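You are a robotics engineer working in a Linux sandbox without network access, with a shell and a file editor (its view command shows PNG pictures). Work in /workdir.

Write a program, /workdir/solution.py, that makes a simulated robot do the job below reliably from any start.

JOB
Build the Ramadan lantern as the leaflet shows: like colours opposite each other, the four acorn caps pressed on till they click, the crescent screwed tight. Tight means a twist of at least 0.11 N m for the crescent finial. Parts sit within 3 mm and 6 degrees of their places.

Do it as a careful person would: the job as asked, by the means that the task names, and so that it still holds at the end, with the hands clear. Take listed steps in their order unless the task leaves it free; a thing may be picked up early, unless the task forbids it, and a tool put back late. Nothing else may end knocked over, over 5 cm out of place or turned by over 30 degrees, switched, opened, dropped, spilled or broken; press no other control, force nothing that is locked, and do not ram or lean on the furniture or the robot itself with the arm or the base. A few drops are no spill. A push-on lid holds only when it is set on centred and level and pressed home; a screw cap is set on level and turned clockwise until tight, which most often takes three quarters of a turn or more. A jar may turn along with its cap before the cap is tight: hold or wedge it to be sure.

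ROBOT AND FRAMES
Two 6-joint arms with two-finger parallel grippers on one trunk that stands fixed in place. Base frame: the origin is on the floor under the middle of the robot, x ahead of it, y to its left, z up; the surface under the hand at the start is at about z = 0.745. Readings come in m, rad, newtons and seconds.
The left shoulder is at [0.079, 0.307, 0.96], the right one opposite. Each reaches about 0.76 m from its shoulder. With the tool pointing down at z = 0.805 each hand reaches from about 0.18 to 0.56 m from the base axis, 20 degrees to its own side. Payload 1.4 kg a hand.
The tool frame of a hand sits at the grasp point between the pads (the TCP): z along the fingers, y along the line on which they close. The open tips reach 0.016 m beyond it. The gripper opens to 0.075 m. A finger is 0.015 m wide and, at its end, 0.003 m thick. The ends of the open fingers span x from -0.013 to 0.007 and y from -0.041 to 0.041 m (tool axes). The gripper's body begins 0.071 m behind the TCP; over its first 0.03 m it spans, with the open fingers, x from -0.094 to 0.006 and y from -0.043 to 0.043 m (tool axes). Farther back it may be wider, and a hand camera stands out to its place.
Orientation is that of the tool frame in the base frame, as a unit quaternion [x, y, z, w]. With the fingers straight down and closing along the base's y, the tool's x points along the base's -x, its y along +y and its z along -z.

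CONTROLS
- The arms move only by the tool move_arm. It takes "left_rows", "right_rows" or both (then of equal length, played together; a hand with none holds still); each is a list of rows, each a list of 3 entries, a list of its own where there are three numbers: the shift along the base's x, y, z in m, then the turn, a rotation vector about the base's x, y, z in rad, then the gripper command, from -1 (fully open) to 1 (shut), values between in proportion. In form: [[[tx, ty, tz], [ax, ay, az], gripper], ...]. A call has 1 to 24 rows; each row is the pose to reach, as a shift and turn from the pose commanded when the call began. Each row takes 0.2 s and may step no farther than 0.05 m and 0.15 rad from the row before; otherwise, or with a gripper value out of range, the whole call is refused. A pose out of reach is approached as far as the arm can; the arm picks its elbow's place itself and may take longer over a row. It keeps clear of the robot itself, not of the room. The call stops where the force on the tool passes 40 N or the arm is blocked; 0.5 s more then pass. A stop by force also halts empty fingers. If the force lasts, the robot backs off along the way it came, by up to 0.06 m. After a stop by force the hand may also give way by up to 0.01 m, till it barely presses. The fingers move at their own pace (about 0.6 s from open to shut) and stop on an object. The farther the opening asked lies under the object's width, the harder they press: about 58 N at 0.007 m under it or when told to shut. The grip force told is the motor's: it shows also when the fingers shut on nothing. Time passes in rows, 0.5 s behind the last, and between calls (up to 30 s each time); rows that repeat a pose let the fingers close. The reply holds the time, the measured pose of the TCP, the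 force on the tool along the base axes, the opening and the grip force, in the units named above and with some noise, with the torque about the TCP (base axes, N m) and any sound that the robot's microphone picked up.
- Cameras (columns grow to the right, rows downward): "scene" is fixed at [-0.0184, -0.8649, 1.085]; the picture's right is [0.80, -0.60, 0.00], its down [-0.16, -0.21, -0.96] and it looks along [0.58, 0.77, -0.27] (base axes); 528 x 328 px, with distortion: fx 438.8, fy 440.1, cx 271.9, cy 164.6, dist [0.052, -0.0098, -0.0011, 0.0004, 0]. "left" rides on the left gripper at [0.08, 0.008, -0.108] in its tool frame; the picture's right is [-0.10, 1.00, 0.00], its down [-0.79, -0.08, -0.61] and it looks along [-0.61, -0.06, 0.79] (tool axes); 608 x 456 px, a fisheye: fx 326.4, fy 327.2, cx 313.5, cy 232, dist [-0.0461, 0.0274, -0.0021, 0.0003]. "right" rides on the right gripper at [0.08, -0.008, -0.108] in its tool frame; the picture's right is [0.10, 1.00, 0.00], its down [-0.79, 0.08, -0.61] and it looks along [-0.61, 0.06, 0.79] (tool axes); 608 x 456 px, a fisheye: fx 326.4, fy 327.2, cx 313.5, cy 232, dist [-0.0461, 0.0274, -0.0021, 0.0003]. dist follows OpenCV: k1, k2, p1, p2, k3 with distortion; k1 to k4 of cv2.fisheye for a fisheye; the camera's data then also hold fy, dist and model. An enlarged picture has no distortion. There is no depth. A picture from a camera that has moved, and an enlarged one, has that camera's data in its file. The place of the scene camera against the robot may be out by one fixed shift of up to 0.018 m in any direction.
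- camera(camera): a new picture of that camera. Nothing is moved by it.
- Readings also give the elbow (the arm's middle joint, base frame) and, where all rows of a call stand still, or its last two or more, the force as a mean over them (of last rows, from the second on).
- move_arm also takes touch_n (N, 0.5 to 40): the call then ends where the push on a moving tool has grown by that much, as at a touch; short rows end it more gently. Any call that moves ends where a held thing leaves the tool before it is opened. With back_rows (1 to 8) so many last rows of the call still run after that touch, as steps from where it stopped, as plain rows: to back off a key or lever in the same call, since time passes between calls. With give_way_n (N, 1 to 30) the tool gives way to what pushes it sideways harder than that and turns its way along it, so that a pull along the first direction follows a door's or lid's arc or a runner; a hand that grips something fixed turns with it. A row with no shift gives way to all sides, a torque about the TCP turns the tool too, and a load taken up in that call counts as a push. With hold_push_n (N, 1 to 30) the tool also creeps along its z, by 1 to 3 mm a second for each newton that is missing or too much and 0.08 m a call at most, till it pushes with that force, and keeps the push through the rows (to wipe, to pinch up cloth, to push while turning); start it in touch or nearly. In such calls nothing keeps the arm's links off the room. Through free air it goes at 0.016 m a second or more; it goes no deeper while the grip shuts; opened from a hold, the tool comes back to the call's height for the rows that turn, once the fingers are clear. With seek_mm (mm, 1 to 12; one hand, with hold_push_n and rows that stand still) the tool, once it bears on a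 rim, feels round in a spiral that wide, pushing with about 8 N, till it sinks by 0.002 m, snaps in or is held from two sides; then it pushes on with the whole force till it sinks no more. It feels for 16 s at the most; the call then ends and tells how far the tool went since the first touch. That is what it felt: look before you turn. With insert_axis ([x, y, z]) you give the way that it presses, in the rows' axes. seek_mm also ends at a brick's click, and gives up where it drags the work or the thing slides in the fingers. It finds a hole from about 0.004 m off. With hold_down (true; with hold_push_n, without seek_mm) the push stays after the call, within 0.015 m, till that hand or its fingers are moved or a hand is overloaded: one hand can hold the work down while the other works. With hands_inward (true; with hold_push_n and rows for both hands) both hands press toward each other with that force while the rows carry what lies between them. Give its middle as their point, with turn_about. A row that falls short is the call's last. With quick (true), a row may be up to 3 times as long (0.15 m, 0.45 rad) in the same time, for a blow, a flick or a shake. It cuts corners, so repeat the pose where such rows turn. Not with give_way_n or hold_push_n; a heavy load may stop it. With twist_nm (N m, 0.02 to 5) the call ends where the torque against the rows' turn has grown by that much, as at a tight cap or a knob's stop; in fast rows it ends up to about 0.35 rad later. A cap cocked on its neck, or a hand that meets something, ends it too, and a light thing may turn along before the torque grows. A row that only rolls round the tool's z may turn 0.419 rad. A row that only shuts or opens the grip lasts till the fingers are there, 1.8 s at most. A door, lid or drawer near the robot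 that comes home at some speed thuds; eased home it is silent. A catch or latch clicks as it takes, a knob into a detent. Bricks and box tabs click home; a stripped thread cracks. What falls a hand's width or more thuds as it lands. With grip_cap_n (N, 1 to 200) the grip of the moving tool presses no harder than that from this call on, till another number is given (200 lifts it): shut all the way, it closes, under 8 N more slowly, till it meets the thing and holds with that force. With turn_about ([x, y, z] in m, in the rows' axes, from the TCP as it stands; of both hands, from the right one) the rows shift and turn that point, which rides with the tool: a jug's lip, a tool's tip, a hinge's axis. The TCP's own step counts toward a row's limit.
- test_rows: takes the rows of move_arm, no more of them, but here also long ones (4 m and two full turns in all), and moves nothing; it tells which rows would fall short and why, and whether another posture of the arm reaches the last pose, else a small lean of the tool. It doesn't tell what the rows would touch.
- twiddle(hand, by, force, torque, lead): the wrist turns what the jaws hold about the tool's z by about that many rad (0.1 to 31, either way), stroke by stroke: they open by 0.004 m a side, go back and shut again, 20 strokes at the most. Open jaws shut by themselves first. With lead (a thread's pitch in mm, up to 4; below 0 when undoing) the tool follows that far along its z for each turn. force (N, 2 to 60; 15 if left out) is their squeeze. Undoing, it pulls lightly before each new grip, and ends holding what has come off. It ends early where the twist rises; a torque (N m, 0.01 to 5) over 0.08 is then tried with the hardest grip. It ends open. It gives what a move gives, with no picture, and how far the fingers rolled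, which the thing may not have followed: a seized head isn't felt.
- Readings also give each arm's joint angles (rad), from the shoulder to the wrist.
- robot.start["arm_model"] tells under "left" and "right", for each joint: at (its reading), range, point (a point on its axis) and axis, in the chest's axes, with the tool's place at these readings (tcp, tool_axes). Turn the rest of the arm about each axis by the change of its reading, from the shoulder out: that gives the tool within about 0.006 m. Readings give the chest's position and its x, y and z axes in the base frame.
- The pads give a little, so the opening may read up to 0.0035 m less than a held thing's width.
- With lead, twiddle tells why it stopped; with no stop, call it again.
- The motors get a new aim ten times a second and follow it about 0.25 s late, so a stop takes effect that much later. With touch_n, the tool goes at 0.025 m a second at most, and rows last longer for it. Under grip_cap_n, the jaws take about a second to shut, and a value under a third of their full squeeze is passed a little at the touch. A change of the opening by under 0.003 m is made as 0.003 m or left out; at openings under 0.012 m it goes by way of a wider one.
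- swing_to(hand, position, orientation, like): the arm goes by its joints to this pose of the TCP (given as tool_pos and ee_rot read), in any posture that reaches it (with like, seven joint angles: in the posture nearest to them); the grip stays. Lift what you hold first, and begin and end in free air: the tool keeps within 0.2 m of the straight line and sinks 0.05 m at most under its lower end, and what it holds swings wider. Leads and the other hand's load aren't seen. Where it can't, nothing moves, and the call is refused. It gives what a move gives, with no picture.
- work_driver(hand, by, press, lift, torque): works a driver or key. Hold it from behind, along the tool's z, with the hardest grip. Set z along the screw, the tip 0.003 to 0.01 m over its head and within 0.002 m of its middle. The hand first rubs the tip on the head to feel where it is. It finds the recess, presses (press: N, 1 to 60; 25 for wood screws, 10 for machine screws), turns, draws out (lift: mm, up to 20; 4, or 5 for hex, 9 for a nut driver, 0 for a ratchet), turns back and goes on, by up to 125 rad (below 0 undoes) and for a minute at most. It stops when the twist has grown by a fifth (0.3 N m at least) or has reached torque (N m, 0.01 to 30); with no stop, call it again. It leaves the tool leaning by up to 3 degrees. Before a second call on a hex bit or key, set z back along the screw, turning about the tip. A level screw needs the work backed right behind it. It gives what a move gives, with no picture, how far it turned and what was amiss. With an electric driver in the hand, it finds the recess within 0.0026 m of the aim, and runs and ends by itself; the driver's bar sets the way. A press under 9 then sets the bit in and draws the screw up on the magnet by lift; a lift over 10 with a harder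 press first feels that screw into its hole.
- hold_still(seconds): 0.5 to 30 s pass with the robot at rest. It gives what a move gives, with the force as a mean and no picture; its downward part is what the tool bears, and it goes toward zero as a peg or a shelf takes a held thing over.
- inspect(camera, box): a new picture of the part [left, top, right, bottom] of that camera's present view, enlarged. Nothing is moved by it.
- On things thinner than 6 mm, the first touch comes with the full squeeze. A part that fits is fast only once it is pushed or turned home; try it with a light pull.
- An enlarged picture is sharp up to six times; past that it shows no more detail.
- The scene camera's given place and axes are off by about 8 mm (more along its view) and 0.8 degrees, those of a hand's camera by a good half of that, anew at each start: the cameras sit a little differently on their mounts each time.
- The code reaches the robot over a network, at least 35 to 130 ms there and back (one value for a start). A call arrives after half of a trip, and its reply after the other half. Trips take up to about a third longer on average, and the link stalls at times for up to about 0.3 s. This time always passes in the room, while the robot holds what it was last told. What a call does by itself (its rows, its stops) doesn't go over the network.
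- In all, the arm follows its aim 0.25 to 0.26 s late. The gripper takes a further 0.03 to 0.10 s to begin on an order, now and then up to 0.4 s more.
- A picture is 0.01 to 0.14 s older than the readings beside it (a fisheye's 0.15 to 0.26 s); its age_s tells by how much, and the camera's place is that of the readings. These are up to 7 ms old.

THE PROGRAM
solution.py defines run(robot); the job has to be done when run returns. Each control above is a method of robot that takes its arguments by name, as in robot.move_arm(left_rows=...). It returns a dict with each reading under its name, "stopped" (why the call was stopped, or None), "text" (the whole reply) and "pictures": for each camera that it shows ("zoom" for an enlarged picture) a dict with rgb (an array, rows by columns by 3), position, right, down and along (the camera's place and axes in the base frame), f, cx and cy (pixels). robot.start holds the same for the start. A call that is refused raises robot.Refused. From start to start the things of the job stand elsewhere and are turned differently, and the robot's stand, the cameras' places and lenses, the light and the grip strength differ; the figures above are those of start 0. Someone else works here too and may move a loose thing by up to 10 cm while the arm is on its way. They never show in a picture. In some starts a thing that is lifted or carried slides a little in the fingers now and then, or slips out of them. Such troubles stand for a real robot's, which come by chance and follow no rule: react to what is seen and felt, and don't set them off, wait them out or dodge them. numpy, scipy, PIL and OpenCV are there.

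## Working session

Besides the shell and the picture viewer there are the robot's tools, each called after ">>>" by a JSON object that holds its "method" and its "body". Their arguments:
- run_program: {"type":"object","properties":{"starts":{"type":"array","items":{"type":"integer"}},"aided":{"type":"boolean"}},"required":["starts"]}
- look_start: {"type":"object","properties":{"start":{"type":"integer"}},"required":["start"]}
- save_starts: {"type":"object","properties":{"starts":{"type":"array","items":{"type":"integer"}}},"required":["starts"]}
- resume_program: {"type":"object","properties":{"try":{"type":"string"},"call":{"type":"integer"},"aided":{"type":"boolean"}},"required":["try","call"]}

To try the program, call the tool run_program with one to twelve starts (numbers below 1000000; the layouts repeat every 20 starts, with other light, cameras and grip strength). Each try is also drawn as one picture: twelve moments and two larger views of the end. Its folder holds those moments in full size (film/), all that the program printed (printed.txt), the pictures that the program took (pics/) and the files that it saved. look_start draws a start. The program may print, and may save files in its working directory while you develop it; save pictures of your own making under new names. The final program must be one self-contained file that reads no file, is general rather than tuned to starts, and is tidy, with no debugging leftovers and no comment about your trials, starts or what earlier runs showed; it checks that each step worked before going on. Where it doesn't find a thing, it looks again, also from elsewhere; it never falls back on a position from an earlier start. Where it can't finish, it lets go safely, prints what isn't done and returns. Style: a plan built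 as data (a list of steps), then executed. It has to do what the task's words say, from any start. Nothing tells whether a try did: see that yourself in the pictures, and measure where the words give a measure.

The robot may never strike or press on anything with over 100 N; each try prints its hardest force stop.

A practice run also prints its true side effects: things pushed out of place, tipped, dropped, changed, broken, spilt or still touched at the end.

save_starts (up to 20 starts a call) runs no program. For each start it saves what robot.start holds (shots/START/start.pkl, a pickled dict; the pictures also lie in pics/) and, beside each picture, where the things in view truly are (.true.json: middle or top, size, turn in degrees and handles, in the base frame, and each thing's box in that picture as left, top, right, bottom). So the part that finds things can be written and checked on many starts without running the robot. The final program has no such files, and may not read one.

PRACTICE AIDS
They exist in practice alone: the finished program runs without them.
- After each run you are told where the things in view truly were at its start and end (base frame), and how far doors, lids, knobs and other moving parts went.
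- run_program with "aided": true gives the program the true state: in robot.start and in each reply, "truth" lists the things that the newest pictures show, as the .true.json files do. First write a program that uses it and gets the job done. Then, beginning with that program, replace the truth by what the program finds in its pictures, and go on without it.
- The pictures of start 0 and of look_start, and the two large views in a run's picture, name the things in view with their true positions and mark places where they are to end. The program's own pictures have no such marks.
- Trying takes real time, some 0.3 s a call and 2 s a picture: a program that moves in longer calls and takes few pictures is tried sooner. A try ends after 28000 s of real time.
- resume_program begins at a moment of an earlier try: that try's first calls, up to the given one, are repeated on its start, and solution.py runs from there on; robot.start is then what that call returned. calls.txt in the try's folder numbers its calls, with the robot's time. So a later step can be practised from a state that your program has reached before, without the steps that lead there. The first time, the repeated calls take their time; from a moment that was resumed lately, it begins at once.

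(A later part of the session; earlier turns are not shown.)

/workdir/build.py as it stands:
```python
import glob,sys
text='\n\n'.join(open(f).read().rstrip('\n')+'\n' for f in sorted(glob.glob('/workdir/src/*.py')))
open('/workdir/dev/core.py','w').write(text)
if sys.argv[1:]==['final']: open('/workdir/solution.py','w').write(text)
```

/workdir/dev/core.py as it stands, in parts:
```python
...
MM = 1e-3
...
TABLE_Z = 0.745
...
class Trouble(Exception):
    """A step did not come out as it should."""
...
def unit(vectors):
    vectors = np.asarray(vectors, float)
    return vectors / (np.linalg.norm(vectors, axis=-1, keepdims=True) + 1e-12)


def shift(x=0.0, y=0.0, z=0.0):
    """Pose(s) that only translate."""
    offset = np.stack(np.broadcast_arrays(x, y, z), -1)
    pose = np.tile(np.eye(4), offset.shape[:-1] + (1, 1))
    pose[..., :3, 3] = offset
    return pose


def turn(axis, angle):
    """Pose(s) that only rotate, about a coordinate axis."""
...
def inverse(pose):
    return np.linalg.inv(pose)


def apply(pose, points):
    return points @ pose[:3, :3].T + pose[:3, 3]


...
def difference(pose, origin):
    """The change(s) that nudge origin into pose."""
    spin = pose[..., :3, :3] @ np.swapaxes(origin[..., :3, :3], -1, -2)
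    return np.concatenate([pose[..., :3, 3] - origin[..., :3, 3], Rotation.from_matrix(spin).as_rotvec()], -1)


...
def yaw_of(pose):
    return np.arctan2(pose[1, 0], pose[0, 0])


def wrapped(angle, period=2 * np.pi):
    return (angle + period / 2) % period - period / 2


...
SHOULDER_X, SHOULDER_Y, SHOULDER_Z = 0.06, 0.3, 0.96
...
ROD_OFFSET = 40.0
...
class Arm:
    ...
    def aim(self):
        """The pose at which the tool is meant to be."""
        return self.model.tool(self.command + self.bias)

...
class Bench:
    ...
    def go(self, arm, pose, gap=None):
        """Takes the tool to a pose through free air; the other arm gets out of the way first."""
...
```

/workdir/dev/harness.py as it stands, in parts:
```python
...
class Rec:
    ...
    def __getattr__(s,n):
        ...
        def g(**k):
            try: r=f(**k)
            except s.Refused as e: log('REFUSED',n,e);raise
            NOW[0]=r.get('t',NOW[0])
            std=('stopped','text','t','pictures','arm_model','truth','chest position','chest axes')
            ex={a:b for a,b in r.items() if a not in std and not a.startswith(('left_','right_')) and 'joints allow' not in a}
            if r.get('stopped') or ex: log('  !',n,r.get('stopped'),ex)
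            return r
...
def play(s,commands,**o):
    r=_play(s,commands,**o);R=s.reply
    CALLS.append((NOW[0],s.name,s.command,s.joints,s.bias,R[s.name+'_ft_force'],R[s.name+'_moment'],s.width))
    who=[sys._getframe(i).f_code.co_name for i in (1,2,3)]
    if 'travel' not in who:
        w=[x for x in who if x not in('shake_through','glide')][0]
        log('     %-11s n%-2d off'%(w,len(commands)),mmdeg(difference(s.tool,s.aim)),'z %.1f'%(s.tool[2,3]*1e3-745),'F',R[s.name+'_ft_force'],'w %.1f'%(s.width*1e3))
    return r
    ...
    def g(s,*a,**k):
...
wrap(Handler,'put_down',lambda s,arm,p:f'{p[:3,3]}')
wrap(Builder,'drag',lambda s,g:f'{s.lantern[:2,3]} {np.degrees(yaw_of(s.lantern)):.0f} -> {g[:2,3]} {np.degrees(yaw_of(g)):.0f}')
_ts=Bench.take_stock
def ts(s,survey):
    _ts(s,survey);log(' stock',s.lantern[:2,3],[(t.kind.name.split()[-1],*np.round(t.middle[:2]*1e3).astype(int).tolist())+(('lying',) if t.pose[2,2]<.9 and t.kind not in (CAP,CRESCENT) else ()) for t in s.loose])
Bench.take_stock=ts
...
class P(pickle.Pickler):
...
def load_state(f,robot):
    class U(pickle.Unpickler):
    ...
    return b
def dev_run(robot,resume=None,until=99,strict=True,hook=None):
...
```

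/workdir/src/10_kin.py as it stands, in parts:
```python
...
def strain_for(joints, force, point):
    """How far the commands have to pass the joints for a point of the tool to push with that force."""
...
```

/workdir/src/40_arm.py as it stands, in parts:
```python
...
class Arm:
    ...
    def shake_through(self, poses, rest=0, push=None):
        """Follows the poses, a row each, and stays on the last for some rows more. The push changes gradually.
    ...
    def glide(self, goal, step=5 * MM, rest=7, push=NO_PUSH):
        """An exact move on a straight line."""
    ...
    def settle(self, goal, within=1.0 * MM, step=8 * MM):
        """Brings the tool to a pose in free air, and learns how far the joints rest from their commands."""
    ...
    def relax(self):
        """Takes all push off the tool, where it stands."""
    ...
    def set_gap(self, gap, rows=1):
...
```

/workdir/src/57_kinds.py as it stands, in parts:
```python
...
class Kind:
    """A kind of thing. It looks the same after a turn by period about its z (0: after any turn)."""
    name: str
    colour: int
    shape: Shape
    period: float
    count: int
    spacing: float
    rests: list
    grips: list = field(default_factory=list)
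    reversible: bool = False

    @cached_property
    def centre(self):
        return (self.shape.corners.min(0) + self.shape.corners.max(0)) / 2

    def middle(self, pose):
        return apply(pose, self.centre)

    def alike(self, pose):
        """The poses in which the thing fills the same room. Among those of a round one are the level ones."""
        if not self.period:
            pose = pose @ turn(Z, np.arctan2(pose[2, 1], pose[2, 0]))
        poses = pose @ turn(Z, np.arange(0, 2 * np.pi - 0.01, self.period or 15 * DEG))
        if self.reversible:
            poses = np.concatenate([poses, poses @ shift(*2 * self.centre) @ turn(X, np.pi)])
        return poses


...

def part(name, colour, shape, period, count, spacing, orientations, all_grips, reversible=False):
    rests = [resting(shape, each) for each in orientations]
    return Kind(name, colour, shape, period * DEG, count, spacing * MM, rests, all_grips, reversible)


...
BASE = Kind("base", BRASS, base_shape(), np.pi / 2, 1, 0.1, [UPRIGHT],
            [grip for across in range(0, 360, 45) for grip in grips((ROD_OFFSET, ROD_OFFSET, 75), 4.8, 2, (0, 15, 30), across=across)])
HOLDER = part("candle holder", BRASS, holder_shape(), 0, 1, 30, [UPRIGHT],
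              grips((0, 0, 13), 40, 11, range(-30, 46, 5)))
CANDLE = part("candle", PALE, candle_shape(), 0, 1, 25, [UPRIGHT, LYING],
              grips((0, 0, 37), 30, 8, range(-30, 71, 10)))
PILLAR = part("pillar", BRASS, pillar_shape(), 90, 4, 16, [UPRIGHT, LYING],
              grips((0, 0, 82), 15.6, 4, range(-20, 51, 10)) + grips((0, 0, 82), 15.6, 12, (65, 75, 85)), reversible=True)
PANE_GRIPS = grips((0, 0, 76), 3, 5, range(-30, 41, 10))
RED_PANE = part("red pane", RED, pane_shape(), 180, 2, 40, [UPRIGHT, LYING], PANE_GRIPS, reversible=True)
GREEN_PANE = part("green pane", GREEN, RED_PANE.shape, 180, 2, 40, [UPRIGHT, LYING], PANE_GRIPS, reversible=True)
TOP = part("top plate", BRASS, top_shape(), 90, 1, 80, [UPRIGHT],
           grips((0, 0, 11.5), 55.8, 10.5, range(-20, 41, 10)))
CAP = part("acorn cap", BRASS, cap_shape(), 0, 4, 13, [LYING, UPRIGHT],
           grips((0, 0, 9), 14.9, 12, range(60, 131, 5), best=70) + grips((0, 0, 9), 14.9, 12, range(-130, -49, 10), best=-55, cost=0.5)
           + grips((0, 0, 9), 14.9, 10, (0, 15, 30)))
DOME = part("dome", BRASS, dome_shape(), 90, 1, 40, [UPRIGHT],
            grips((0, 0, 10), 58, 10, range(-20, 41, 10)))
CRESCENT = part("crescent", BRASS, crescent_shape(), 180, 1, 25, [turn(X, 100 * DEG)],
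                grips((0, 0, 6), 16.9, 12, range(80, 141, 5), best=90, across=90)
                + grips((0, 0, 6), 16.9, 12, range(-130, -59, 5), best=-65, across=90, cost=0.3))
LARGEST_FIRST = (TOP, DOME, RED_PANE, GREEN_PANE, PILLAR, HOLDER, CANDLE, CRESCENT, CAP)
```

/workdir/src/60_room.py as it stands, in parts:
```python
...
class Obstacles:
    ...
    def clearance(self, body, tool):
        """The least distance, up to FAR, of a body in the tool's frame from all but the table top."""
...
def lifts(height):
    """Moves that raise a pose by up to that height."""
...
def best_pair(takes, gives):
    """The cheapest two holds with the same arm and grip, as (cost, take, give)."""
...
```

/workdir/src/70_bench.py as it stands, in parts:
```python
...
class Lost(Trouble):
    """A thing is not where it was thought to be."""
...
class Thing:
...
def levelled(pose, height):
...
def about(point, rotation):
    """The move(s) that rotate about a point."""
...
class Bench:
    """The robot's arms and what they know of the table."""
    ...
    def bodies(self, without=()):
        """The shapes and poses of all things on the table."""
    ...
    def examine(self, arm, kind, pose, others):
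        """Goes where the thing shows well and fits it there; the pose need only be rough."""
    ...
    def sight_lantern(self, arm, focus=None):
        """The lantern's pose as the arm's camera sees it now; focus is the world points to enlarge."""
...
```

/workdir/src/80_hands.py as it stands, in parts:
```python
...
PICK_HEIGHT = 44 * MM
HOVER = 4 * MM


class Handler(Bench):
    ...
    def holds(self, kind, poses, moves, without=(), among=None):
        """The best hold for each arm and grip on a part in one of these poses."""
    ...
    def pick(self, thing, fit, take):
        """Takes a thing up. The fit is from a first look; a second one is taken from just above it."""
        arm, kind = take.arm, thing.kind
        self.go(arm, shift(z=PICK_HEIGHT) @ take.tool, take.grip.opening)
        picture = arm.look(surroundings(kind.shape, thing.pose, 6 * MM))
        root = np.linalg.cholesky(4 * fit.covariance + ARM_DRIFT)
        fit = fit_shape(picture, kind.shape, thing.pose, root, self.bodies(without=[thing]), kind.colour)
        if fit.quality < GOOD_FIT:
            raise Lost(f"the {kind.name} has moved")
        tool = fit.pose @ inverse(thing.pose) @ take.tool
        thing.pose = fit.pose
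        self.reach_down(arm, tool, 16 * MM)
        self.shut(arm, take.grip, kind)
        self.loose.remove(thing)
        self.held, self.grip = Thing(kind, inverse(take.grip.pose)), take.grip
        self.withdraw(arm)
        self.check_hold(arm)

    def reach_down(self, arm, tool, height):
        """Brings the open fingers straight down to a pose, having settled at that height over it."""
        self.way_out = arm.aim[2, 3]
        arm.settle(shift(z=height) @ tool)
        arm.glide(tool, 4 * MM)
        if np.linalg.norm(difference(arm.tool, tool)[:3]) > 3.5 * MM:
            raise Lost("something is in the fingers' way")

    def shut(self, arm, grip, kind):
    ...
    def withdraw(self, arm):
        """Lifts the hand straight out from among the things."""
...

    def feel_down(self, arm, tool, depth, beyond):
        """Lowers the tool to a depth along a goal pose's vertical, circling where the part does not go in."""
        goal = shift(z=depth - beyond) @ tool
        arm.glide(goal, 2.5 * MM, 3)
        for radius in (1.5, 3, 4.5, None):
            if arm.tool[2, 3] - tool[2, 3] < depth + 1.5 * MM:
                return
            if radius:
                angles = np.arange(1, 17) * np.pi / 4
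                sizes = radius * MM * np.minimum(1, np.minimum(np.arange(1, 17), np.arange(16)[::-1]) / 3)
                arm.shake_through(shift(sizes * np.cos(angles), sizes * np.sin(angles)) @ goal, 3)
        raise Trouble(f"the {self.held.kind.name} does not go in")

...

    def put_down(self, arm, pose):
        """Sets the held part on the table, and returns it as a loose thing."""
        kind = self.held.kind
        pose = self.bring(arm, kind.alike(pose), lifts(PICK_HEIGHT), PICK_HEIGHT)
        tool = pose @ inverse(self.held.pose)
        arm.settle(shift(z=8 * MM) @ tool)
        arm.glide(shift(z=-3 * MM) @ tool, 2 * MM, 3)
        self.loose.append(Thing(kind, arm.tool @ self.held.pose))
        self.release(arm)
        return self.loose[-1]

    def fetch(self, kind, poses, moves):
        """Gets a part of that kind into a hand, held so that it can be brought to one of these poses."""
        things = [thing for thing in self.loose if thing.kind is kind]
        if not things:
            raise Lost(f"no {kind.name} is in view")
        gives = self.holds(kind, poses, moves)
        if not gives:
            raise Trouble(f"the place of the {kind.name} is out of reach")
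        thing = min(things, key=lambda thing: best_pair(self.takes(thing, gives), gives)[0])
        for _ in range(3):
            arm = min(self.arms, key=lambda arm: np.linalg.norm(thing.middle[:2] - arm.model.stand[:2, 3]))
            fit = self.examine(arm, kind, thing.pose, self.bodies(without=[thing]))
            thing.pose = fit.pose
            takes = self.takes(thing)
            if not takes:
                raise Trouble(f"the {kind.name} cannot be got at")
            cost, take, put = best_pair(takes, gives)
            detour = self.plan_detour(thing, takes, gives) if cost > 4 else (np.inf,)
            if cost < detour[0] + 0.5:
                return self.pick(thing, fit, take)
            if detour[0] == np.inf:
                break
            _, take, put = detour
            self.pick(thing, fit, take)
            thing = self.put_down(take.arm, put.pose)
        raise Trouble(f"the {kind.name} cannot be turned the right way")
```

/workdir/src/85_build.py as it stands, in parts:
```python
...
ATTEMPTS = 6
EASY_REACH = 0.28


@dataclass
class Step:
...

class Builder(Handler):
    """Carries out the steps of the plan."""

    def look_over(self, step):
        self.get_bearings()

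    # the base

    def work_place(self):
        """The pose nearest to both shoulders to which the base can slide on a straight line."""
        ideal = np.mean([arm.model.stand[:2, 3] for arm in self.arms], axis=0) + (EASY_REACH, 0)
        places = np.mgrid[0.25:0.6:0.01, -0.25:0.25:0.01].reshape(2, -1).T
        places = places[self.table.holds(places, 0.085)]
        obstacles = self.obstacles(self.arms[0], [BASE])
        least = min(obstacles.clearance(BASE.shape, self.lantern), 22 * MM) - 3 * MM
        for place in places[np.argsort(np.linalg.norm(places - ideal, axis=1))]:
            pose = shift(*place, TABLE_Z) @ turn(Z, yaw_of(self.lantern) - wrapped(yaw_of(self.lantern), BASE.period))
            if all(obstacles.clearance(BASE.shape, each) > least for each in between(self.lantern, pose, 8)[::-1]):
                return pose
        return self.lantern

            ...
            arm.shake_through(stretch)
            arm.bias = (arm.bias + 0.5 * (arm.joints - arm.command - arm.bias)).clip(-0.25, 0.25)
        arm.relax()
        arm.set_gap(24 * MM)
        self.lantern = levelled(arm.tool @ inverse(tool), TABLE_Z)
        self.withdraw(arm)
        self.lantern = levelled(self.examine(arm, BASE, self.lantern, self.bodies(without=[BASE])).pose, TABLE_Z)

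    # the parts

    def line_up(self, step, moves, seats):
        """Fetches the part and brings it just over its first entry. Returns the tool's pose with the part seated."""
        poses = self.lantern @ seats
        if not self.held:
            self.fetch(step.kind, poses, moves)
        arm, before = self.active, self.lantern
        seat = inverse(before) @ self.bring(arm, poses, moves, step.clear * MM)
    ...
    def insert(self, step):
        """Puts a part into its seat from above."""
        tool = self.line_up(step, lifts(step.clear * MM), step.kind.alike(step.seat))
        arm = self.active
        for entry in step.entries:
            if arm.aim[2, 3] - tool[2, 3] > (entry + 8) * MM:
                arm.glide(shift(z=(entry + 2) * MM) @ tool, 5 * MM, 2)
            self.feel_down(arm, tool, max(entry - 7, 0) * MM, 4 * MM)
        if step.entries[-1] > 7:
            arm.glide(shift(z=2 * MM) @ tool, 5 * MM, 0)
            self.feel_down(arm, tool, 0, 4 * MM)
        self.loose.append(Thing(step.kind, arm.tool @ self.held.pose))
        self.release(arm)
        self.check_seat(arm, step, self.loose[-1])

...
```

```bash
cd /workdir; python3 - <<'E'
def sub(f,a,b,n=1):
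    s=open(f).read(); assert a in s,(f,a); open(f,'w').write(s.replace(a,b,n))
def between(f,a,b,new):
    s=open(f).read(); i=s.index(a); j=s.index(b,i) if b else len(s); open(f,'w').write(s[:i]+new+s[j:])
# kinds: weights
sub('src/57_kinds.py','''    reversible: bool = False

    @cached''','''    weight: float = 0.0
    reversible: bool = False

    @cached''')
sub('src/57_kinds.py','''def part(name, colour, shape, period, count, spacing, orientations, all_grips, reversible=False):''','''def part(name, colour, shape, period, count, spacing, orientations, all_grips, weight, reversible=False):''')
sub('src/57_kinds.py','rests, all_grips, reversible)','rests, all_grips, weight, reversible)')
sub('src/57_kinds.py','range(-30, 46, 5)))','range(-30, 46, 5)), 0.5)')
sub('src/57_kinds.py','range(-30, 71, 10)))','range(-30, 71, 10)), 0.2)')
sub('src/57_kinds.py','(65, 75, 85)), reversible','(65, 75, 85)), 0.4, reversible')
sub('src/57_kinds.py','PANE_GRIPS, reversible','PANE_GRIPS, 0.3, reversible',2)
sub('src/57_kinds.py','55.8, 10.5, range(-20, 41, 10)))','55.8, 10.5, range(-20, 41, 10)), 0.8)')
sub('src/57_kinds.py','(0, 15, 30)))\nDOME','(0, 15, 30)), 0.1)\nDOME')
sub('src/57_kinds.py','58, 10, range(-20, 41, 10)))','58, 10, range(-20, 41, 10)), 0.8)')
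sub('src/57_kinds.py','across=90, cost=0.3))','across=90, cost=0.3), 0.2)')
f='src/80_hands.py'
sub(f,'''        self.held, self.grip = Thing(kind, inverse(take.grip.pose)), take.grip
''','''        self.held, self.grip = Thing(kind, inverse(take.grip.pose)), take.grip
        arm.weight, arm.weight_at = kind.weight, self.held.middle
''')
sub(f,'''        if np.linalg.norm(difference(arm.tool, tool)[:3]) > 3.5 * MM:
            raise Lost("something is in the fingers' way")
''','''        arm.settle(tool, 1.5 * MM, learn=False)
        if np.linalg.norm(difference(arm.tool, tool)[:3]) > 3.5 * MM:
            raise Lost("something is in the fingers' way")
''')
sub(f,'''        arm.glide(tool, 4 * MM)
        arm.settle(tool, 1.5 * MM, learn=False)
''','''        for _ in range(3):
            arm.glide(tool, 4 * MM)
            if np.linalg.norm(difference(arm.tool, tool)[:3]) < 1.8 * MM:
                break
''')
between(f,'    def feel_down','    def put_down','''    def feel_down(self, arm, tool, rim, depth):
        """Sets the held part lightly on a rim, that high over its seat, and wiggles it till it has sunk by the depth."""
        goal = shift(z=rim - 0.5 * depth) @ tool
        arm.glide(goal, 2 * MM, 5, LIGHT_PUSH)
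        for radius in (2, 3.5, 5, None):
            if arm.tool[2, 3] - tool[2, 3] < rim - depth:
                return
            if radius:
                angles = np.arange(1, 17) * np.pi / 4
                sizes = radius * MM * np.minimum(1, np.minimum(np.arange(1, 17), np.arange(16)[::-1]) / 3)
                arm.shake_through(shift(sizes * np.cos(angles), sizes * np.sin(angles)) @ goal, 4)
        raise Trouble(f"the {self.held.kind.name} does not go in")

    def release(self, arm):
        """Lets the held part go where it is, and lifts the hand off."""
        width = 2 * np.abs(apply(self.held.pose, self.held.kind.shape.corners)[:, 1]).max()
        arm.weight = 0.0
        arm.glide(arm.tool, rest=3)
        arm.set_gap(max(width + 10 * MM, self.grip.opening) if width < 0.05 else self.grip.opening)
        self.held = None
        self.withdraw(arm)

''')
sub(f,'arm.glide(shift(z=-3 * MM) @ tool, 2 * MM, 3)','arm.glide(tool, 2 * MM, 5, LIGHT_PUSH)')
sub(f,'HOVER = 4 * MM\n','HOVER = 4 * MM\nLIGHT_PUSH = -1.2 * UP\n')
f='src/85_build.py'
between(f,'    def work_place','    # the parts','''    def plan_drag(self):
        """How to draw the base nearer to both shoulders, as (hold on a rod, the rod's shift); None if it is near enough."""
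        ideal = np.array([SHOULDER_X + EASY_REACH, 0])
        obstacles = self.obstacles(self.arms[0], [BASE])
        least = min(obstacles.clearance(BASE.shape, self.lantern) - 1.5 * MM, 6 * MM)
        pulls = np.mgrid[-0.24:0.1:0.01, -0.16:0.17:0.01].reshape(2, -1).T
        options = []
        for pose in BASE.alike(self.lantern):
            takes = self.holds(BASE, pose[None], lifts(0.08))
            ends, askew = drawn(pose, pulls)
            misses = np.linalg.norm(ends[:, :2, 3] - ideal, axis=1) + 0.012 * askew
            useful = (misses < np.linalg.norm(pose[:2, 3] - ideal) - 0.02) & (askew < 1.5) & self.table.holds(ends[:, :3, 3], 0.09)
            options += [(miss, pull, takes) for miss, pull in zip(misses[useful], pulls[useful]) if takes]
        for _, pull, takes in sorted(options, key=lambda option: option[0]):
            pose = takes[0].pose
            way = drawn(pose, np.linspace(pull, pull / 6, 6))[0]
            if obstacles.clearance(BASE.shape, way[0]) > 12 * MM and all(obstacles.clearance(BASE.shape, each) > least for each in way):
                take = best_pair(takes, self.holds(BASE, pose[None], shift(*pull) @ lifts(0.08), [BASE], takes))[1]
                if take:
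                    return take, pull
        return None

    def slide_base(self, step):
        """Draws the base by one of its rods to where both hands reach all of it."""
        for _ in range(3):
            plan = self.plan_drag()
            if plan is None:
                return
            self.drag(*plan)

    def drag(self, take, pull):
        arm, before = take.arm, self.lantern
        self.go(arm, shift(z=0.08) @ take.tool, take.grip.opening)
        tool = self.sight_lantern(arm)[0] @ inverse(before) @ take.tool
        self.reach_down(arm, tool, 0.062)
        self.shut(arm, take.grip, BASE)
        force = BASE_FRICTION * unit([*pull, 0])
        arm.glide(tool, rest=0, push=force)
        arm.glide(shift(*pull) @ tool, 6 * MM, 3, force)
        arm.relax()
        arm.set_gap(24 * MM)
        self.lantern = drawn(take.pose, (arm.tool - tool)[:2, 3])[0] @ inverse(take.pose) @ before
        self.withdraw(arm)
        self.lantern = levelled(self.examine(arm, BASE, self.lantern, self.bodies(without=[BASE])).pose, TABLE_Z)

''')
sub(f,'''class Builder(Handler):''','''def drawn(pose, pulls):
    """The base's pose(s) once its first rod has been shifted so, and how far askew it is pulled. It swings in behind the rod."""
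    rod = apply(pose, np.array([ROD_OFFSET, ROD_OFFSET, 0]) * MM)
    askew = wrapped(yaw_of(pose) + np.pi / 4 - np.arctan2(pulls[..., 1], pulls[..., 0]))
    left = 2 * np.arctan(np.tan(askew / 2) * np.exp(-np.linalg.norm(pulls, axis=-1) / BASE_TRAIL))
    return shift(pulls[..., 0], pulls[..., 1]) @ about(rod, turn(Z, left - askew)) @ pose, np.abs(askew)


class Builder(Handler):''')
sub(f,'EASY_REACH = 0.28\n','EASY_REACH = 0.28\nBASE_FRICTION = 7.0\nBASE_TRAIL = 0.1\n')
between(f,'        for entry in step.entries:','        self.loose.append(Thing(step.kind','''        for entry in step.entries:
            if arm.aim[2, 3] - tool[2, 3] > (entry + 8) * MM:
                arm.glide(shift(z=(entry + 2) * MM) @ tool, 5 * MM, 2)
            self.feel_down(arm, tool, entry * MM, min(4, entry - 1.5) * MM)
        if step.entries[-1] > 6:
            arm.glide(shift(z=2 * MM) @ tool, 5 * MM, 0, LIGHT_PUSH)
            self.feel_down(arm, tool, 3.5 * MM, 2 * MM)
''')
f='dev/harness.py'
sub(f,"if r.get('stopped') or ex:","if n not in('camera','inspect') and (r.get('stopped') or ex):")
sub(f,"s.joints,s.bias,","s.joints,s.lag,")
sub(f,"who=[sys._getframe(i).f_code.co_name for i in (1,2,3)]","who=[sys._getframe(i).f_code.co_name for i in (1,2,3,4,5)]")
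sub(f,"if x not in('shake_through','glide')][0]","if x not in('shake_through','glide','follow')][0]\n        sw=strain_for(s.joints,UP,s.weight_at);wt=s.weight-(sw@(s.joints-s.goal+s.lag-USUAL_LAG))/(sw@sw)")
sub(f,"'w %.1f'%(s.width*1e3))","'w %.1f'%(s.width*1e3),'W %.2f'%wt if s.weight and w=='settle' else '')")
sub(f,"lambda s,g:f'{s.lantern[:2,3]} {np.degrees(yaw_of(s.lantern)):.0f} -> {g[:2,3]} {np.degrees(yaw_of(g)):.0f}'","lambda s,t,p:f'{t.arm.name} {t.pose[:2,3]} {np.degrees(yaw_of(t.pose)):.0f} -> {drawn(t.pose,p)[0][:2,3]} {np.degrees(yaw_of(drawn(t.pose,p)[0])):.0f}'")
sub(f,"    _ts(s,survey);","    NS[0]+=1;P(open('survey%d.pkl'%NS[0],'wb')).dump(([(p.shot,p.joints,p.strain,p.wood,p.tool,p.camera) for p in survey.pictures],s.lantern,s.built))\n    _ts(s,survey);")
sub(f,"_ts=Bench.take_stock","_ts=Bench.take_stock;NS=[0]")
E
python3 build.py; cat > solution.py <<'E'
import sys; sys.path.insert(0,'/workdir/dev')
from harness import *
def run(robot): dev_run(robot,until=6)
E
python3 -c "
import sys; sys.path.insert(0,'dev')
from harness import *
b=load_state('/workdir/runs/017_start11/state01.pkl',None)
for a in b.arms: a.goal=a.command;a.lag=USUAL_LAG
t=time.time();tk,p=b.plan_drag();print(time.time()-t,tk.arm.name,p,drawn(tk.pose,p))
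"
```

```text
0.34723424911499023 left [-0.15 -0.08] (array([[-0.9  , -0.435,  0.   ,  0.331],
       [ 0.435, -0.9  ,  0.   ,  0.078],
       [ 0.   ,  0.   ,  1.   ,  0.745],
       [ 0.   ,  0.   ,  0.   ,  1.   ]]), np.float64(0.8041580540535822))
```

>>> {"method": "run_program", "body": {"starts": [0,11]}}

```text
start 0: the program ran to its end; ended at 441 s after 211 calls; force stops 0; side effects: none; picture: runs/019_start0/film.png
truly, at the start (base frame, m): brass lantern base middle [0.446, -0.078, 0.805], turned -113.0 degrees; grooved pillar middle [0.349, 0.107, 0.797], turned -90.0 degrees; grooved pillar middle [0.413, 0.107, 0.797], turned -90.0 degrees; grooved pillar middle [0.477, 0.107, 0.797], turned -90.0 degrees; grooved pillar middle [0.541, 0.107, 0.797], turned -90.0 degrees; red glass pane middle [0.385, 0.307, 0.794], turned -90.0 degrees; green glass pane middle [0.385, 0.202, 0.794], turned -90.0 degrees; green glass pane middle [0.505, 0.307, 0.794], turned -90.0 degrees; red glass pane middle [0.505, 0.202, 0.794], turned -90.0 degrees; candle holder middle [0.436, -0.394, 0.759], turned 167.0 degrees; battery candle middle [0.374, -0.35, 0.781], turned 69.0 degrees; lantern top plate middle [0.487, -0.303, 0.758], turned -90.0 degrees; lantern dome middle [0.541, -0.486, 0.786], turned -128.0 degrees; acorn cap middle [0.313, -0.367, 0.757], turned 33.0 degrees; acorn cap middle [0.354, -0.397, 0.757], turned 136.0 degrees; acorn cap middle [0.611, -0.35, 0.752], turned 13.0 degrees
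truly, at the end (base frame, m): brass lantern base middle [0.389, -0.015, 0.805], turned -73.0 degrees; grooved pillar middle [0.339, 0.012, 0.804], turned -163.0 degrees; grooved pillar middle [0.363, -0.065, 0.804], turned -163.0 degrees; grooved pillar middle [0.477, 0.107, 0.797], turned -90.0 degrees; grooved pillar middle [0.541, 0.107, 0.797], turned -90.0 degrees; red glass pane middle [0.385, 0.307, 0.794], turned -90.0 degrees; green glass pane middle [0.385, 0.202, 0.794], turned -90.0 degrees; green glass pane middle [0.505, 0.307, 0.794], turned -90.0 degrees; red glass pane middle [0.505, 0.202, 0.794], turned -90.0 degrees; candle holder middle [0.389, -0.015, 0.766], turned -88.0 degrees; battery candle middle [0.389, -0.015, 0.791], turned -173.0 degrees; lantern top plate middle [0.487, -0.303, 0.758], turned -90.0 degrees; lantern dome middle [0.541, -0.486, 0.786], turned -128.0 degrees; acorn cap middle [0.313, -0.367, 0.757], turned 33.0 degrees; acorn cap middle [0.354, -0.397, 0.757], turned 136.0 degrees; acorn cap middle [0.611, -0.35, 0.752], turned 13.0 degrees
step 5 slide pillar 2 over its rod : the pillar does not sit in its place

start 11: the program ran to its end; ended at 302 s after 153 calls; force stops 0; side effects: none; picture: runs/019_start11/film.png
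truly, at the start (base frame, m): brass lantern base middle [0.503, 0.124, 0.805], turned -68.0 degrees; grooved pillar middle [0.4, 0.305, 0.797], turned -88.0 degrees; grooved pillar middle [0.464, 0.307, 0.797], turned -88.0 degrees; grooved pillar middle [0.528, 0.308, 0.797], turned -88.0 degrees; grooved pillar middle [0.592, 0.31, 0.797], turned -88.0 degrees; red glass pane middle [0.43, 0.506, 0.794], turned -88.0 degrees; green glass pane middle [0.433, 0.401, 0.794], turned -88.0 degrees; green glass pane middle [0.55, 0.509, 0.794], turned -88.0 degrees; red glass pane middle [0.553, 0.404, 0.794], turned -88.0 degrees; candle holder middle [0.397, -0.045, 0.759], turned 26.0 degrees; battery candle middle [0.46, -0.101, 0.781], turned 15.0 degrees; lantern top plate middle [0.559, -0.075, 0.758], turned -4.0 degrees; lantern dome middle [0.603, -0.251, 0.786], turned 30.0 degrees; acorn cap middle [0.445, -0.303, 0.757], turned 20.0 degrees; acorn cap middle [0.489, -0.24, 0.757], turned 117.0 degrees; acorn cap middle [0.398, -0.18, 0.757], turned -11.0 degrees
truly, at the end (base frame, m): brass lantern base middle [0.368, 0.082, 0.805], turned -48.0 degrees; grooved pillar middle [0.4, 0.305, 0.797], turned -88.0 degrees; grooved pillar middle [0.464, 0.307, 0.797], turned -88.0 degrees; grooved pillar middle [0.528, 0.308, 0.797], turned -88.0 degrees; grooved pillar middle [0.592, 0.31, 0.797], turned -88.0 degrees; red glass pane middle [0.43, 0.506, 0.794], turned -88.0 degrees; green glass pane middle [0.433, 0.401, 0.794], turned -88.0 degrees; green glass pane middle [0.55, 0.509, 0.794], turned -88.0 degrees; red glass pane middle [0.553, 0.404, 0.794], turned -88.0 degrees; candle holder middle [0.368, 0.081, 0.766], turned 58.0 degrees;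 battery candle middle [0.367, 0.08, 0.791], turned 37.0 degrees; lantern top plate middle [0.559, -0.075, 0.758], turned -4.0 degrees; lantern dome middle [0.603, -0.251, 0.786], turned 30.0 degrees; acorn cap middle [0.445, -0.303, 0.757], turned 20.0 degrees; acorn cap middle [0.489, -0.24, 0.757], turned 117.0 degrees; acorn cap middle [0.398, -0.18, 0.757], turned -11.0 degrees
step 3 stand the candle in the holder : the candle does not sit in its place
```

```bash
cd /workdir; cut -c1-420 runs/019_start0/log.txt | sed 's/  */ /g; s/, /,/g' | head -120
```

```text
 0.0 STEP 0 look over the table
 103.2 stock [ 0.437 -0.078] [('plate',478,-302),('dome',537,-487),('pane',501,203),('pane',377,307),('pane',375,203),('pane',497,309),('pillar',533,107),('pillar',469,107),('pillar',405,107),('pillar',341,107),('holder',431,-393),('candle',367,-351),('crescent',361,-295),('cap',605,-353),('cap',307,-369),('cap',347,-397),('cap',555,-361)]
 103.2 STEP 1 draw the base within reach
 103.2 > drag right [ 0.437 -0.078] 67 -> [ 0.36 -0.021] 97
 115.3 fit001 sight_lantern base q0.64 n566 s0.7 [-0.0,0.4,-0.3,0.1,0.1,-0.0]
 118.9 settle n12 off [-0.5,0.3,1.5,-0.0,-0.2,0.1] z 140.2 F [3.8,2.6,1.3] w 17.5 
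 124.2 reach_down n24 off [0.3,1.3,2.2,0.1,-0.2,-0.0] z 79.0 F [0.6,0.3,0.0] w 17.5 
 126.7 reach_down n9 off [-0.1,1.3,-0.3,-0.1,0.0,0.0] z 76.4 F [0.2,-0.6,-0.1] w 17.5 
 127.8 set_gap n2 off [-1.1,1.7,-0.4,0.1,0.3,0.1] z 76.3 F [-0.4,-0.3,0.7] w 4.7 
 129.6 drag n6 off [-2.3,2.6,-0.0,0.3,0.4,0.5] z 76.7 F [5.1,-1.6,1.2] w 4.7 
 134.6 drag n22 off [11.8,2.0,-0.1,1.1,-1.0,-1.2] z 76.6 F [11.7,-1.4,0.4] w 4.7 
 136.0 relax n4 off [4.6,-2.4,0.1,0.2,-0.3,-0.4] z 76.3 F [5.5,4.5,1.7] w 4.7 
 137.0 set_gap n1 off [2.6,-2.7,-0.3,-0.1,-0.0,-0.4] z 75.9 F [-1.2,-2.5,-0.5] w 23.8 
 140.4 withdraw n14 off [0.6,-0.2,-2.1,-0.0,0.1,0.1] z 154.8 F [-0.3,-1.1,-1.4] w 23.8 
 143.1 fit002 examine base q0.74 n1062 s3.1 [10.8,9.9,0.7,0.1,-0.0,13.3]
 143.1 STEP 2 set the candle holder into the base
 149.8 fit003 examine holder q0.89 n159 s0.9 [-3.4,-2.3,-0.2,-0.4,-0.4,0.0]
 149.8 > pick candle holder right at [ 0.428 -0.395 0.759] tilt 21 head -43 cost 0.54
 153.4 fit004 pick holder q0.86 n158 s0.7 [0.5,-0.3,0.7,-0.2,-0.1,0.1]
 156.8 settle n13 off [2.1,0.6,1.7,-0.1,-0.3,0.4] z 46.5 F [0.8,-0.6,0.7] w 52.6 
 159.4 settle n10 off [0.6,1.3,0.4,-0.0,0.0,0.5] z 45.3 F [-4.6,1.3,2.0] w 52.6 
 162.0 settle n10 off [0.1,0.0,-0.1,0.2,-0.0,0.1] z 44.7 F [-0.1,0.7,-0.8] w 52.6 
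 165.0 reach_down n12 off [-0.7,-0.2,-0.1,0.1,0.1,0.2] z 28.8 F [-3.9,0.8,0.9] w 52.6 
 166.7 set_gap n2 off [-0.8,-1.0,-0.0,0.2,0.0,-0.1] z 28.8 F [-1.1,-0.5,0.3] w 39.0 
 169.1 withdraw n9 off [-1.9,-0.2,-3.4,0.1,0.3,0.2] z 68.7 F [-0.1,-1.2,-1.3] w 39.0 
 169.1 fit005 check_hold holder q0.78 n149 s0.8 [0.3,-0.4,-0.5,0.1,-0.1,-0.0]
 169.1 fit006 check_hold holder q0.78 n149 s0.5 [0.3,-0.4,-0.5,0.1,-0.1,-0.0]
 173.6 fit007 check_hold holder q0.74 n149 s0.1 [0.0,-0.0,0.0,0.0,0.1,-0.0]
 173.6 fit008 check_hold holder q0.74 n149 s0.0 [0.0,-0.0,0.0,0.0,0.1,-0.0]
 173.6 fit009 sight_lantern base q0.66 n828 s0.7 [-0.8,0.6,0.3,0.1,-0.0,0.1]
 177.3 settle n11 off [-0.2,-1.9,-0.6,-0.3,0.2,-0.3] z 151.8 F [-2.0,-2.4,-1.2] w 39.0 W 0.77
 182.5 settle n23 off [-0.6,-1.0,0.1,-0.2,0.1,-0.1] z 44.5 F [-1.9,-1.2,-0.8] w 39.0 W 0.75
 185.1 settle n10 off [0.3,-0.6,-0.1,-0.0,-0.1,-0.0] z 44.2 F [0.5,0.4,-0.9] w 39.0 W 0.38
 185.1 fit010 check_hold holder q0.69 n149 s0.4 [0.3,-0.0,-0.5,-0.0,0.0,0.0]
 185.1 fit011 check_hold holder q0.69 n149 s0.1 [0.3,-0.0,-0.5,-0.0,0.0,0.0]
 185.1 fit012 sight_lantern base q0.69 n822 s1.1 [-0.7,-0.6,1.4,0.1,-0.0,-0.0]
 188.5 settle n10 off [-1.2,-0.1,-1.7,-0.1,0.2,-0.0] z 43.4 F [0.4,-0.2,0.3] w 39.0 W 0.67
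 191.1 settle n10 off [-1.9,-0.9,-2.2,-0.4,0.2,-0.0] z 42.9 F [0.2,0.5,-1.1] w 39.0 W 0.92
 193.7 settle n10 off [-0.8,-0.9,-1.6,-0.1,0.2,0.1] z 43.5 F [-1.6,-2.0,-0.9] w 39.0 W 0.85
 196.3 settle n10 off [-1.5,-0.6,-2.1,-0.2,0.2,0.1] z 43.0 F [1.2,1.4,-1.6] w 39.0 W 0.85
 198.7 feel_down n9 off [-1.8,0.6,0.3,-0.2,-0.1,0.3] z 40.1 F [2.8,2.7,-0.6] w 39.0 
 203.5 feel_down n21 off [-1.0,-0.3,-2.9,-0.4,0.1,-0.2] z 36.9 F [-0.1,-0.5,-0.6] w 39.0 
 205.1 release n5 off [0.5,-0.7,-0.1,0.0,0.1,-0.1] z 36.8 F [-1.4,-1.6,-0.5] w 39.0 
 206.1 set_gap n1 off [0.3,-1.0,-0.0,-0.0,0.1,-0.1] z 36.9 F [-0.7,-1.4,-0.6] w 53.0 
 210.9 withdraw n21 off [0.1,-1.7,-2.4,-0.2,0.1,-0.2] z 161.5 F [-1.0,-1.3,-0.5] w 53.0 
 210.9 fit013 sight_lantern base q0.67 n907 s0.4 [0.0,0.5,0.1,0.1,0.0,0.1]
 210.9 fit014 check_seat holder q0.78 n120 s1.5 [-0.4,-0.7,-1.9,0.0,0.0,0.0]
 210.9 STEP 3 stand the candle in the holder
 216.4 fit015 examine candle q0.74 n130 s1.5 [-2.2,0.3,-3.5,-0.6,-0.4,0.1]
 216.4 > pick candle right at [ 0.365 -0.35 0.778] tilt 11 head -58 cost 0.54
 218.9 fit016 pick candle q0.73 n129 s1.4 [0.4,-0.9,1.3,-0.4,-0.1,-1.2]
 222.4 settle n13 off [1.4,0.9,0.5,0.2,-0.2,0.1] z 64.2 F [-0.5,0.2,-0.1] w 42.9 
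 225.0 settle n10 off [0.3,1.0,0.2,0.0,-0.0,0.0] z 63.9 F [-2.0,-0.1,-1.2] w 42.9 
 227.6 settle n10 off [0.3,-0.4,-0.3,-0.0,-0.1,0.1] z 63.4 F [-2.3,-0.8,0.0] w 42.9 
 230.6 reach_down n12 off [2.3,-0.2,0.8,0.0,-0.2,0.3] z 48.5 F [1.3,-0.5,-0.4] w 42.9 
 232.9 reach_down n9 off [-0.9,0.6,-0.2,-0.1,0.3,0.1] z 47.4 F [-1.2,-0.7,0.1] w 42.9 
 234.1 set_gap n2 off [-1.3,-0.0,-0.1,0.0,0.3,0.1] z 47.5 F [-1.5,0.0,0.4] w 28.9 
 236.5 withdraw n9 off [-1.2,-0.1,-1.5,-0.0,0.0,0.1] z 88.8 F [-1.3,-0.3,-1.1] w 28.9 
 236.5 fit017 check_hold candle q0.63 n112 s1.0 [0.2,-0.4,-0.6,0.1,-0.3,-0.0]
 236.5 fit018 check_hold candle q0.63 n112 s0.6 [0.2,-0.4,-0.6,0.1,-0.3,-0.0]
 241.3 fit019 check_hold candle q0.61 n112 s0.4 [0.3,-0.0,-0.4,-0.1,0.2,0.0]
 241.3 fit020 check_hold candle q0.61 n112 s0.2 [0.3,-0.0,-0.4,-0.1,0.2,0.0]
 241.3 fit021 sight_lantern lantern q0.63 n996 s0.3 [0.1,0.2,0.4,-0.0,0.0,0.0]
 245.0 settle n11 off [0.5,-0.8,-0.3,-0.1,-0.1,-0.4] z 173.1 F [3.8,3.7,0.7] w 28.9 W 0.28
 249.8 settle n21 off [1.7,0.4,1.7,0.2,-0.3,0.1] z 81.1 F [2.4,1.7,0.4] w 28.9 W -0.26
 252.4 settle n10 off [0.1,-1.7,1.1,-0.2,-0.0,0.1] z 80.5 F [-0.2,-0.1,-0.2] w 28.9 W -0.12
 255.0 settle n10 off [0.8,-0.8,-0.5,-0.2,-0.2,-0.2] z 78.9 F [1.5,1.6,-0.5] w 28.9 W 0.18
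 255.0 fit022 check_hold candle q0.56 n112 s0.2 [0.1,-0.1,-0.1,0.1,-0.1,-0.0]
 255.0 fit023 check_hold candle q0.56 n112 s0.1 [0.1,-0.1,-0.1,0.1,-0.1,-0.0]
 255.0 fit024 sight_lantern lantern q0.71 n955 s1.0 [0.5,-0.8,1.2,0.1,-0.0,-0.2]
 258.4 settle n10 off [0.5,-0.0,-1.1,-0.1,0.2,0.1] z 79.0 F [-0.1,-0.4,-0.2] w 28.9 W 0.64
 261.0 settle n10 off [1.0,-1.1,-1.1,-0.1,-0.0,-0.0] z 79.0 F [-1.6,-0.1,-0.1] w 28.9 W 0.52
 263.6 settle n10 off [-0.5,-0.8,-0.9,-0.3,0.1,0.1] z 79.2 F [-2.3,-1.4,-0.7] w 28.9 W 0.61
 266.2 settle n10 off [-0.1,-1.1,-0.7,-0.1,0.1,-0.2] z 79.4 F [-0.2,-0.9,-0.2] w 28.9 W 0.51
 268.6 feel_down n9 off [-1.9,-0.7,-1.8,-0.3,0.4,0.2] z 72.3 F [1.0,0.3,-0.9] w 28.9 
 273.4 feel_down n21 off [-2.0,0.6,-4.2,-0.2,0.3,0.2] z 69.9 F [-1.8,-1.9,-1.6] w 28.9 
 274.8 insert n4 off [0.3,-0.0,1.9,0.3,0.2,-0.1] z 65.1 F [0.0,0.2,-0.2] w 28.9 
 276.9 feel_down n7 off [-1.9,0.3,-1.4,-0.2,0.3,0.1] z 62.2 F [-2.2,-1.2,-0.1] w 28.9 
 278.5 release n5 off [0.7,-0.8,0.0,0.0,0.0,-0.1] z 62.2 F [-1.1,-0.4,0.3] w 28.9 
 279.5 set_gap n1 off [1.1,0.0,0.7,0.1,-0.1,0.1] z 62.9 F [-2.7,-2.8,-1.4] w 42.9 
 284.1 withdraw n20 off [-1.2,-1.4,-2.8,0.1,0.5,0.2] z 182.5 F [-2.4,-2.7,-2.7] w 42.9 
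 284.1 fit025 sight_lantern lantern q0.67 n1097 s0.8 [0.5,-0.5,0.4,0.2,0.1,-0.1]
 284.1 fit026 check_seat candle q0.84 n96 s2.0 [-1.2,-0.7,-0.7,0.0,-0.0,-0.0]
 284.1 STEP 4 slide pillar 1 over its rod
 291.4 fit027 examine pillar q0.68 n511 s0.9 [-1.4,-0.7,0.4,0.0,-0.1,10.2]
 291.4 > pick pillar left at [0.34 0.106 0.798] tilt 10 head 0 cost 0.54
 296.4 fit028 pick pillar q0.78 n513 s1.2 [0.2,1.3,0.2,0.0,-0.3,-0.1]
 300.0 settle n13 off [-0.3,-2.0,0.6,-0.1,-0.1,-0.3] z 108.1 F [1.0,-0.4,-0.2] w 28.1 
 302.6 settle n10 off [-0.2,0.9,0.1,0.1,0.2,-0.0] z 107.6 F [-2.7,2.3,-1.3] w 28.1 
 305.6 reach_down n12 off [-0.2,-0.9,0.5,-0.1,0.1,-0.4] z 92.0 F [1.6,-0.3,-0.4] w 28.1 
 306.8 set_gap n2 off [0.0,-0.4,0.5,-0.0,0.1,-0.3] z 92.0 F [-0.3,-0.1,0.4] w 15.6 
 309.2 withdraw n9 off [-2.9,0.2,-3.3,0.6,0.5,-0.2] z 132.0 F [2.3,0.1,-2.2] w 15.6 
 309.2 fit029 check_hold pillar q0.74 n512 s1.2 [-0.4,0.3,1.2,-0.3,-0.0,0.2]
 309.2 fit030 check_hold pillar q0.75 n512 s0.5 [-0.4,0.3,1.4,-0.3,0.2,0.2]
 313.3 fit031 check_hold pillar q0.72 n512 s1.0 [2.8,0.1,-0.5,0.0,1.7,0.2]
 313.3 fit032 check_hold pillar q0.72 n512 s0.3 [2.9,0.1,-0.5,0.0,1.7,0.3]
 313.3 fit033 sight_lantern lantern q0.64 n981 s0.7 [-0.4,1.1,-0.3,0.1,0.0,0.2]
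 317.5 settle n12 off [-1.3,0.1,-3.4,0.6,0.5,-0.3] z 206.4 F [0.6,-0.9,-0.8] w 15.6 W 1.64
 320.1 settle n10 off [-0.9,-0.5,-1.4,0.2,0.3,-0.2] z 208.4 F [-0.4,0.0,-2.0] w 15.6 W 1.35
 322.8 settle n10 off [0.2,0.6,-1.8,0.1,0.3,0.3] z 208.0 F [3.4,-5.3,0.3] w 15.6 W 1.40
 322.8 fit034 check_hold pillar q0.75 n510 s0.2 [0.2,-0.0,0.1,0.0,0.3,0.0]
 322.8 fit035 check_hold pillar q0.74 n510 s0.1 [0.4,-0.0,0.0,0.0,0.3,0.0]
 322.8 fit036 sight_lantern lantern q0.64 n979 s0.7 [-0.7,-1.6,0.2,-0.1,-0.0,-0.2]
 326.6 settle n10 off [-0.5,0.5,-2.2,0.3,0.2,0.2] z 208.0 F [0.8,0.2,-1.7] w 15.6 W 1.50
 329.3 settle n10 off [1.0,1.8,-0.7,0.2,0.2,0.4] z 209.6 F [1.5,-1.8,-1.6] w 15.6 W 1.35
 331.9 settle n10 off [-0.2,-0.1,-1.3,0.2,0.1,-0.2] z 209.0 F [0.6,-0.7,-1.0] w 15.6 W 1.42
 334.5 settle n10 off [-0.1,0.3,-2.7,0.2,0.0,-0.1] z 207.6 F [2.7,-3.9,0.0] w 15.6 W 1.61
 336.9 feel_down n9 off [0.8,3.1,-1.9,0.5,0.3,0.1] z 202.4 F [-3.0,3.6,-3.3] w 15.6 
 341.7 feel_down n21 off [0.4,2.1,-2.7,0.4,0.3,0.1] z 201.6 F [-2.7,3.5,-3.3] w 15.6 
 346.9 insert n23 off [0.2,0.9,6.8,-0.0,-0.4,0.0] z 113.1 F [-0.4,1.9,0.8] w 15.6 
 349.1 feel_down n8 off [-0.4,-0.3,-0.6,0.3,-0.1,-0.2] z 102.4 F [2.5,-3.0,-0.1] w 15.6 
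 353.9 feel_down n21 off [0.0,0.5,-3.2,0.4,-0.0,-0.2] z 99.8 F [0.5,-0.4,-2.3] w 15.6 
 355.5 release n5 off [1.8,1.2,0.6,-0.0,0.0,0.4] z 100.4 F [-3.6,3.2,-1.6] w 15.6 
 356.4 set_gap n1 off [0.9,0.2,0.7,-0.1,0.0,0.2] z 100.6 F [-1.3,1.2,-1.5] w 28.5 
 361.2 withdraw n21 off [-0.4,0.1,2.8,-0.4,-0.4,-0.1] z 230.8 F [-3.0,3.1,-3.1] w 28.5 
 361.2 fit037 sight_lantern lantern q0.64 n1075 s0.2 [0.0,0.2,0.2,-0.0,0.0,0.1]
 361.2 fit038 check_seat pillar q0.81 n475 s1.0 [0.0,0.1,-1.6,-0.1,0.0,0.6]
 361.2 STEP 5 slide pillar 2 over its rod
 364.5 fit039 examine pillar q0.72 n476 s0.7 [-1.4,1.0,-1.5,0.1,-0.0,3.5]
 364.5 > pick pillar left at [0.404 0.108 0.796] tilt 30 head 1 cost 0.56
```

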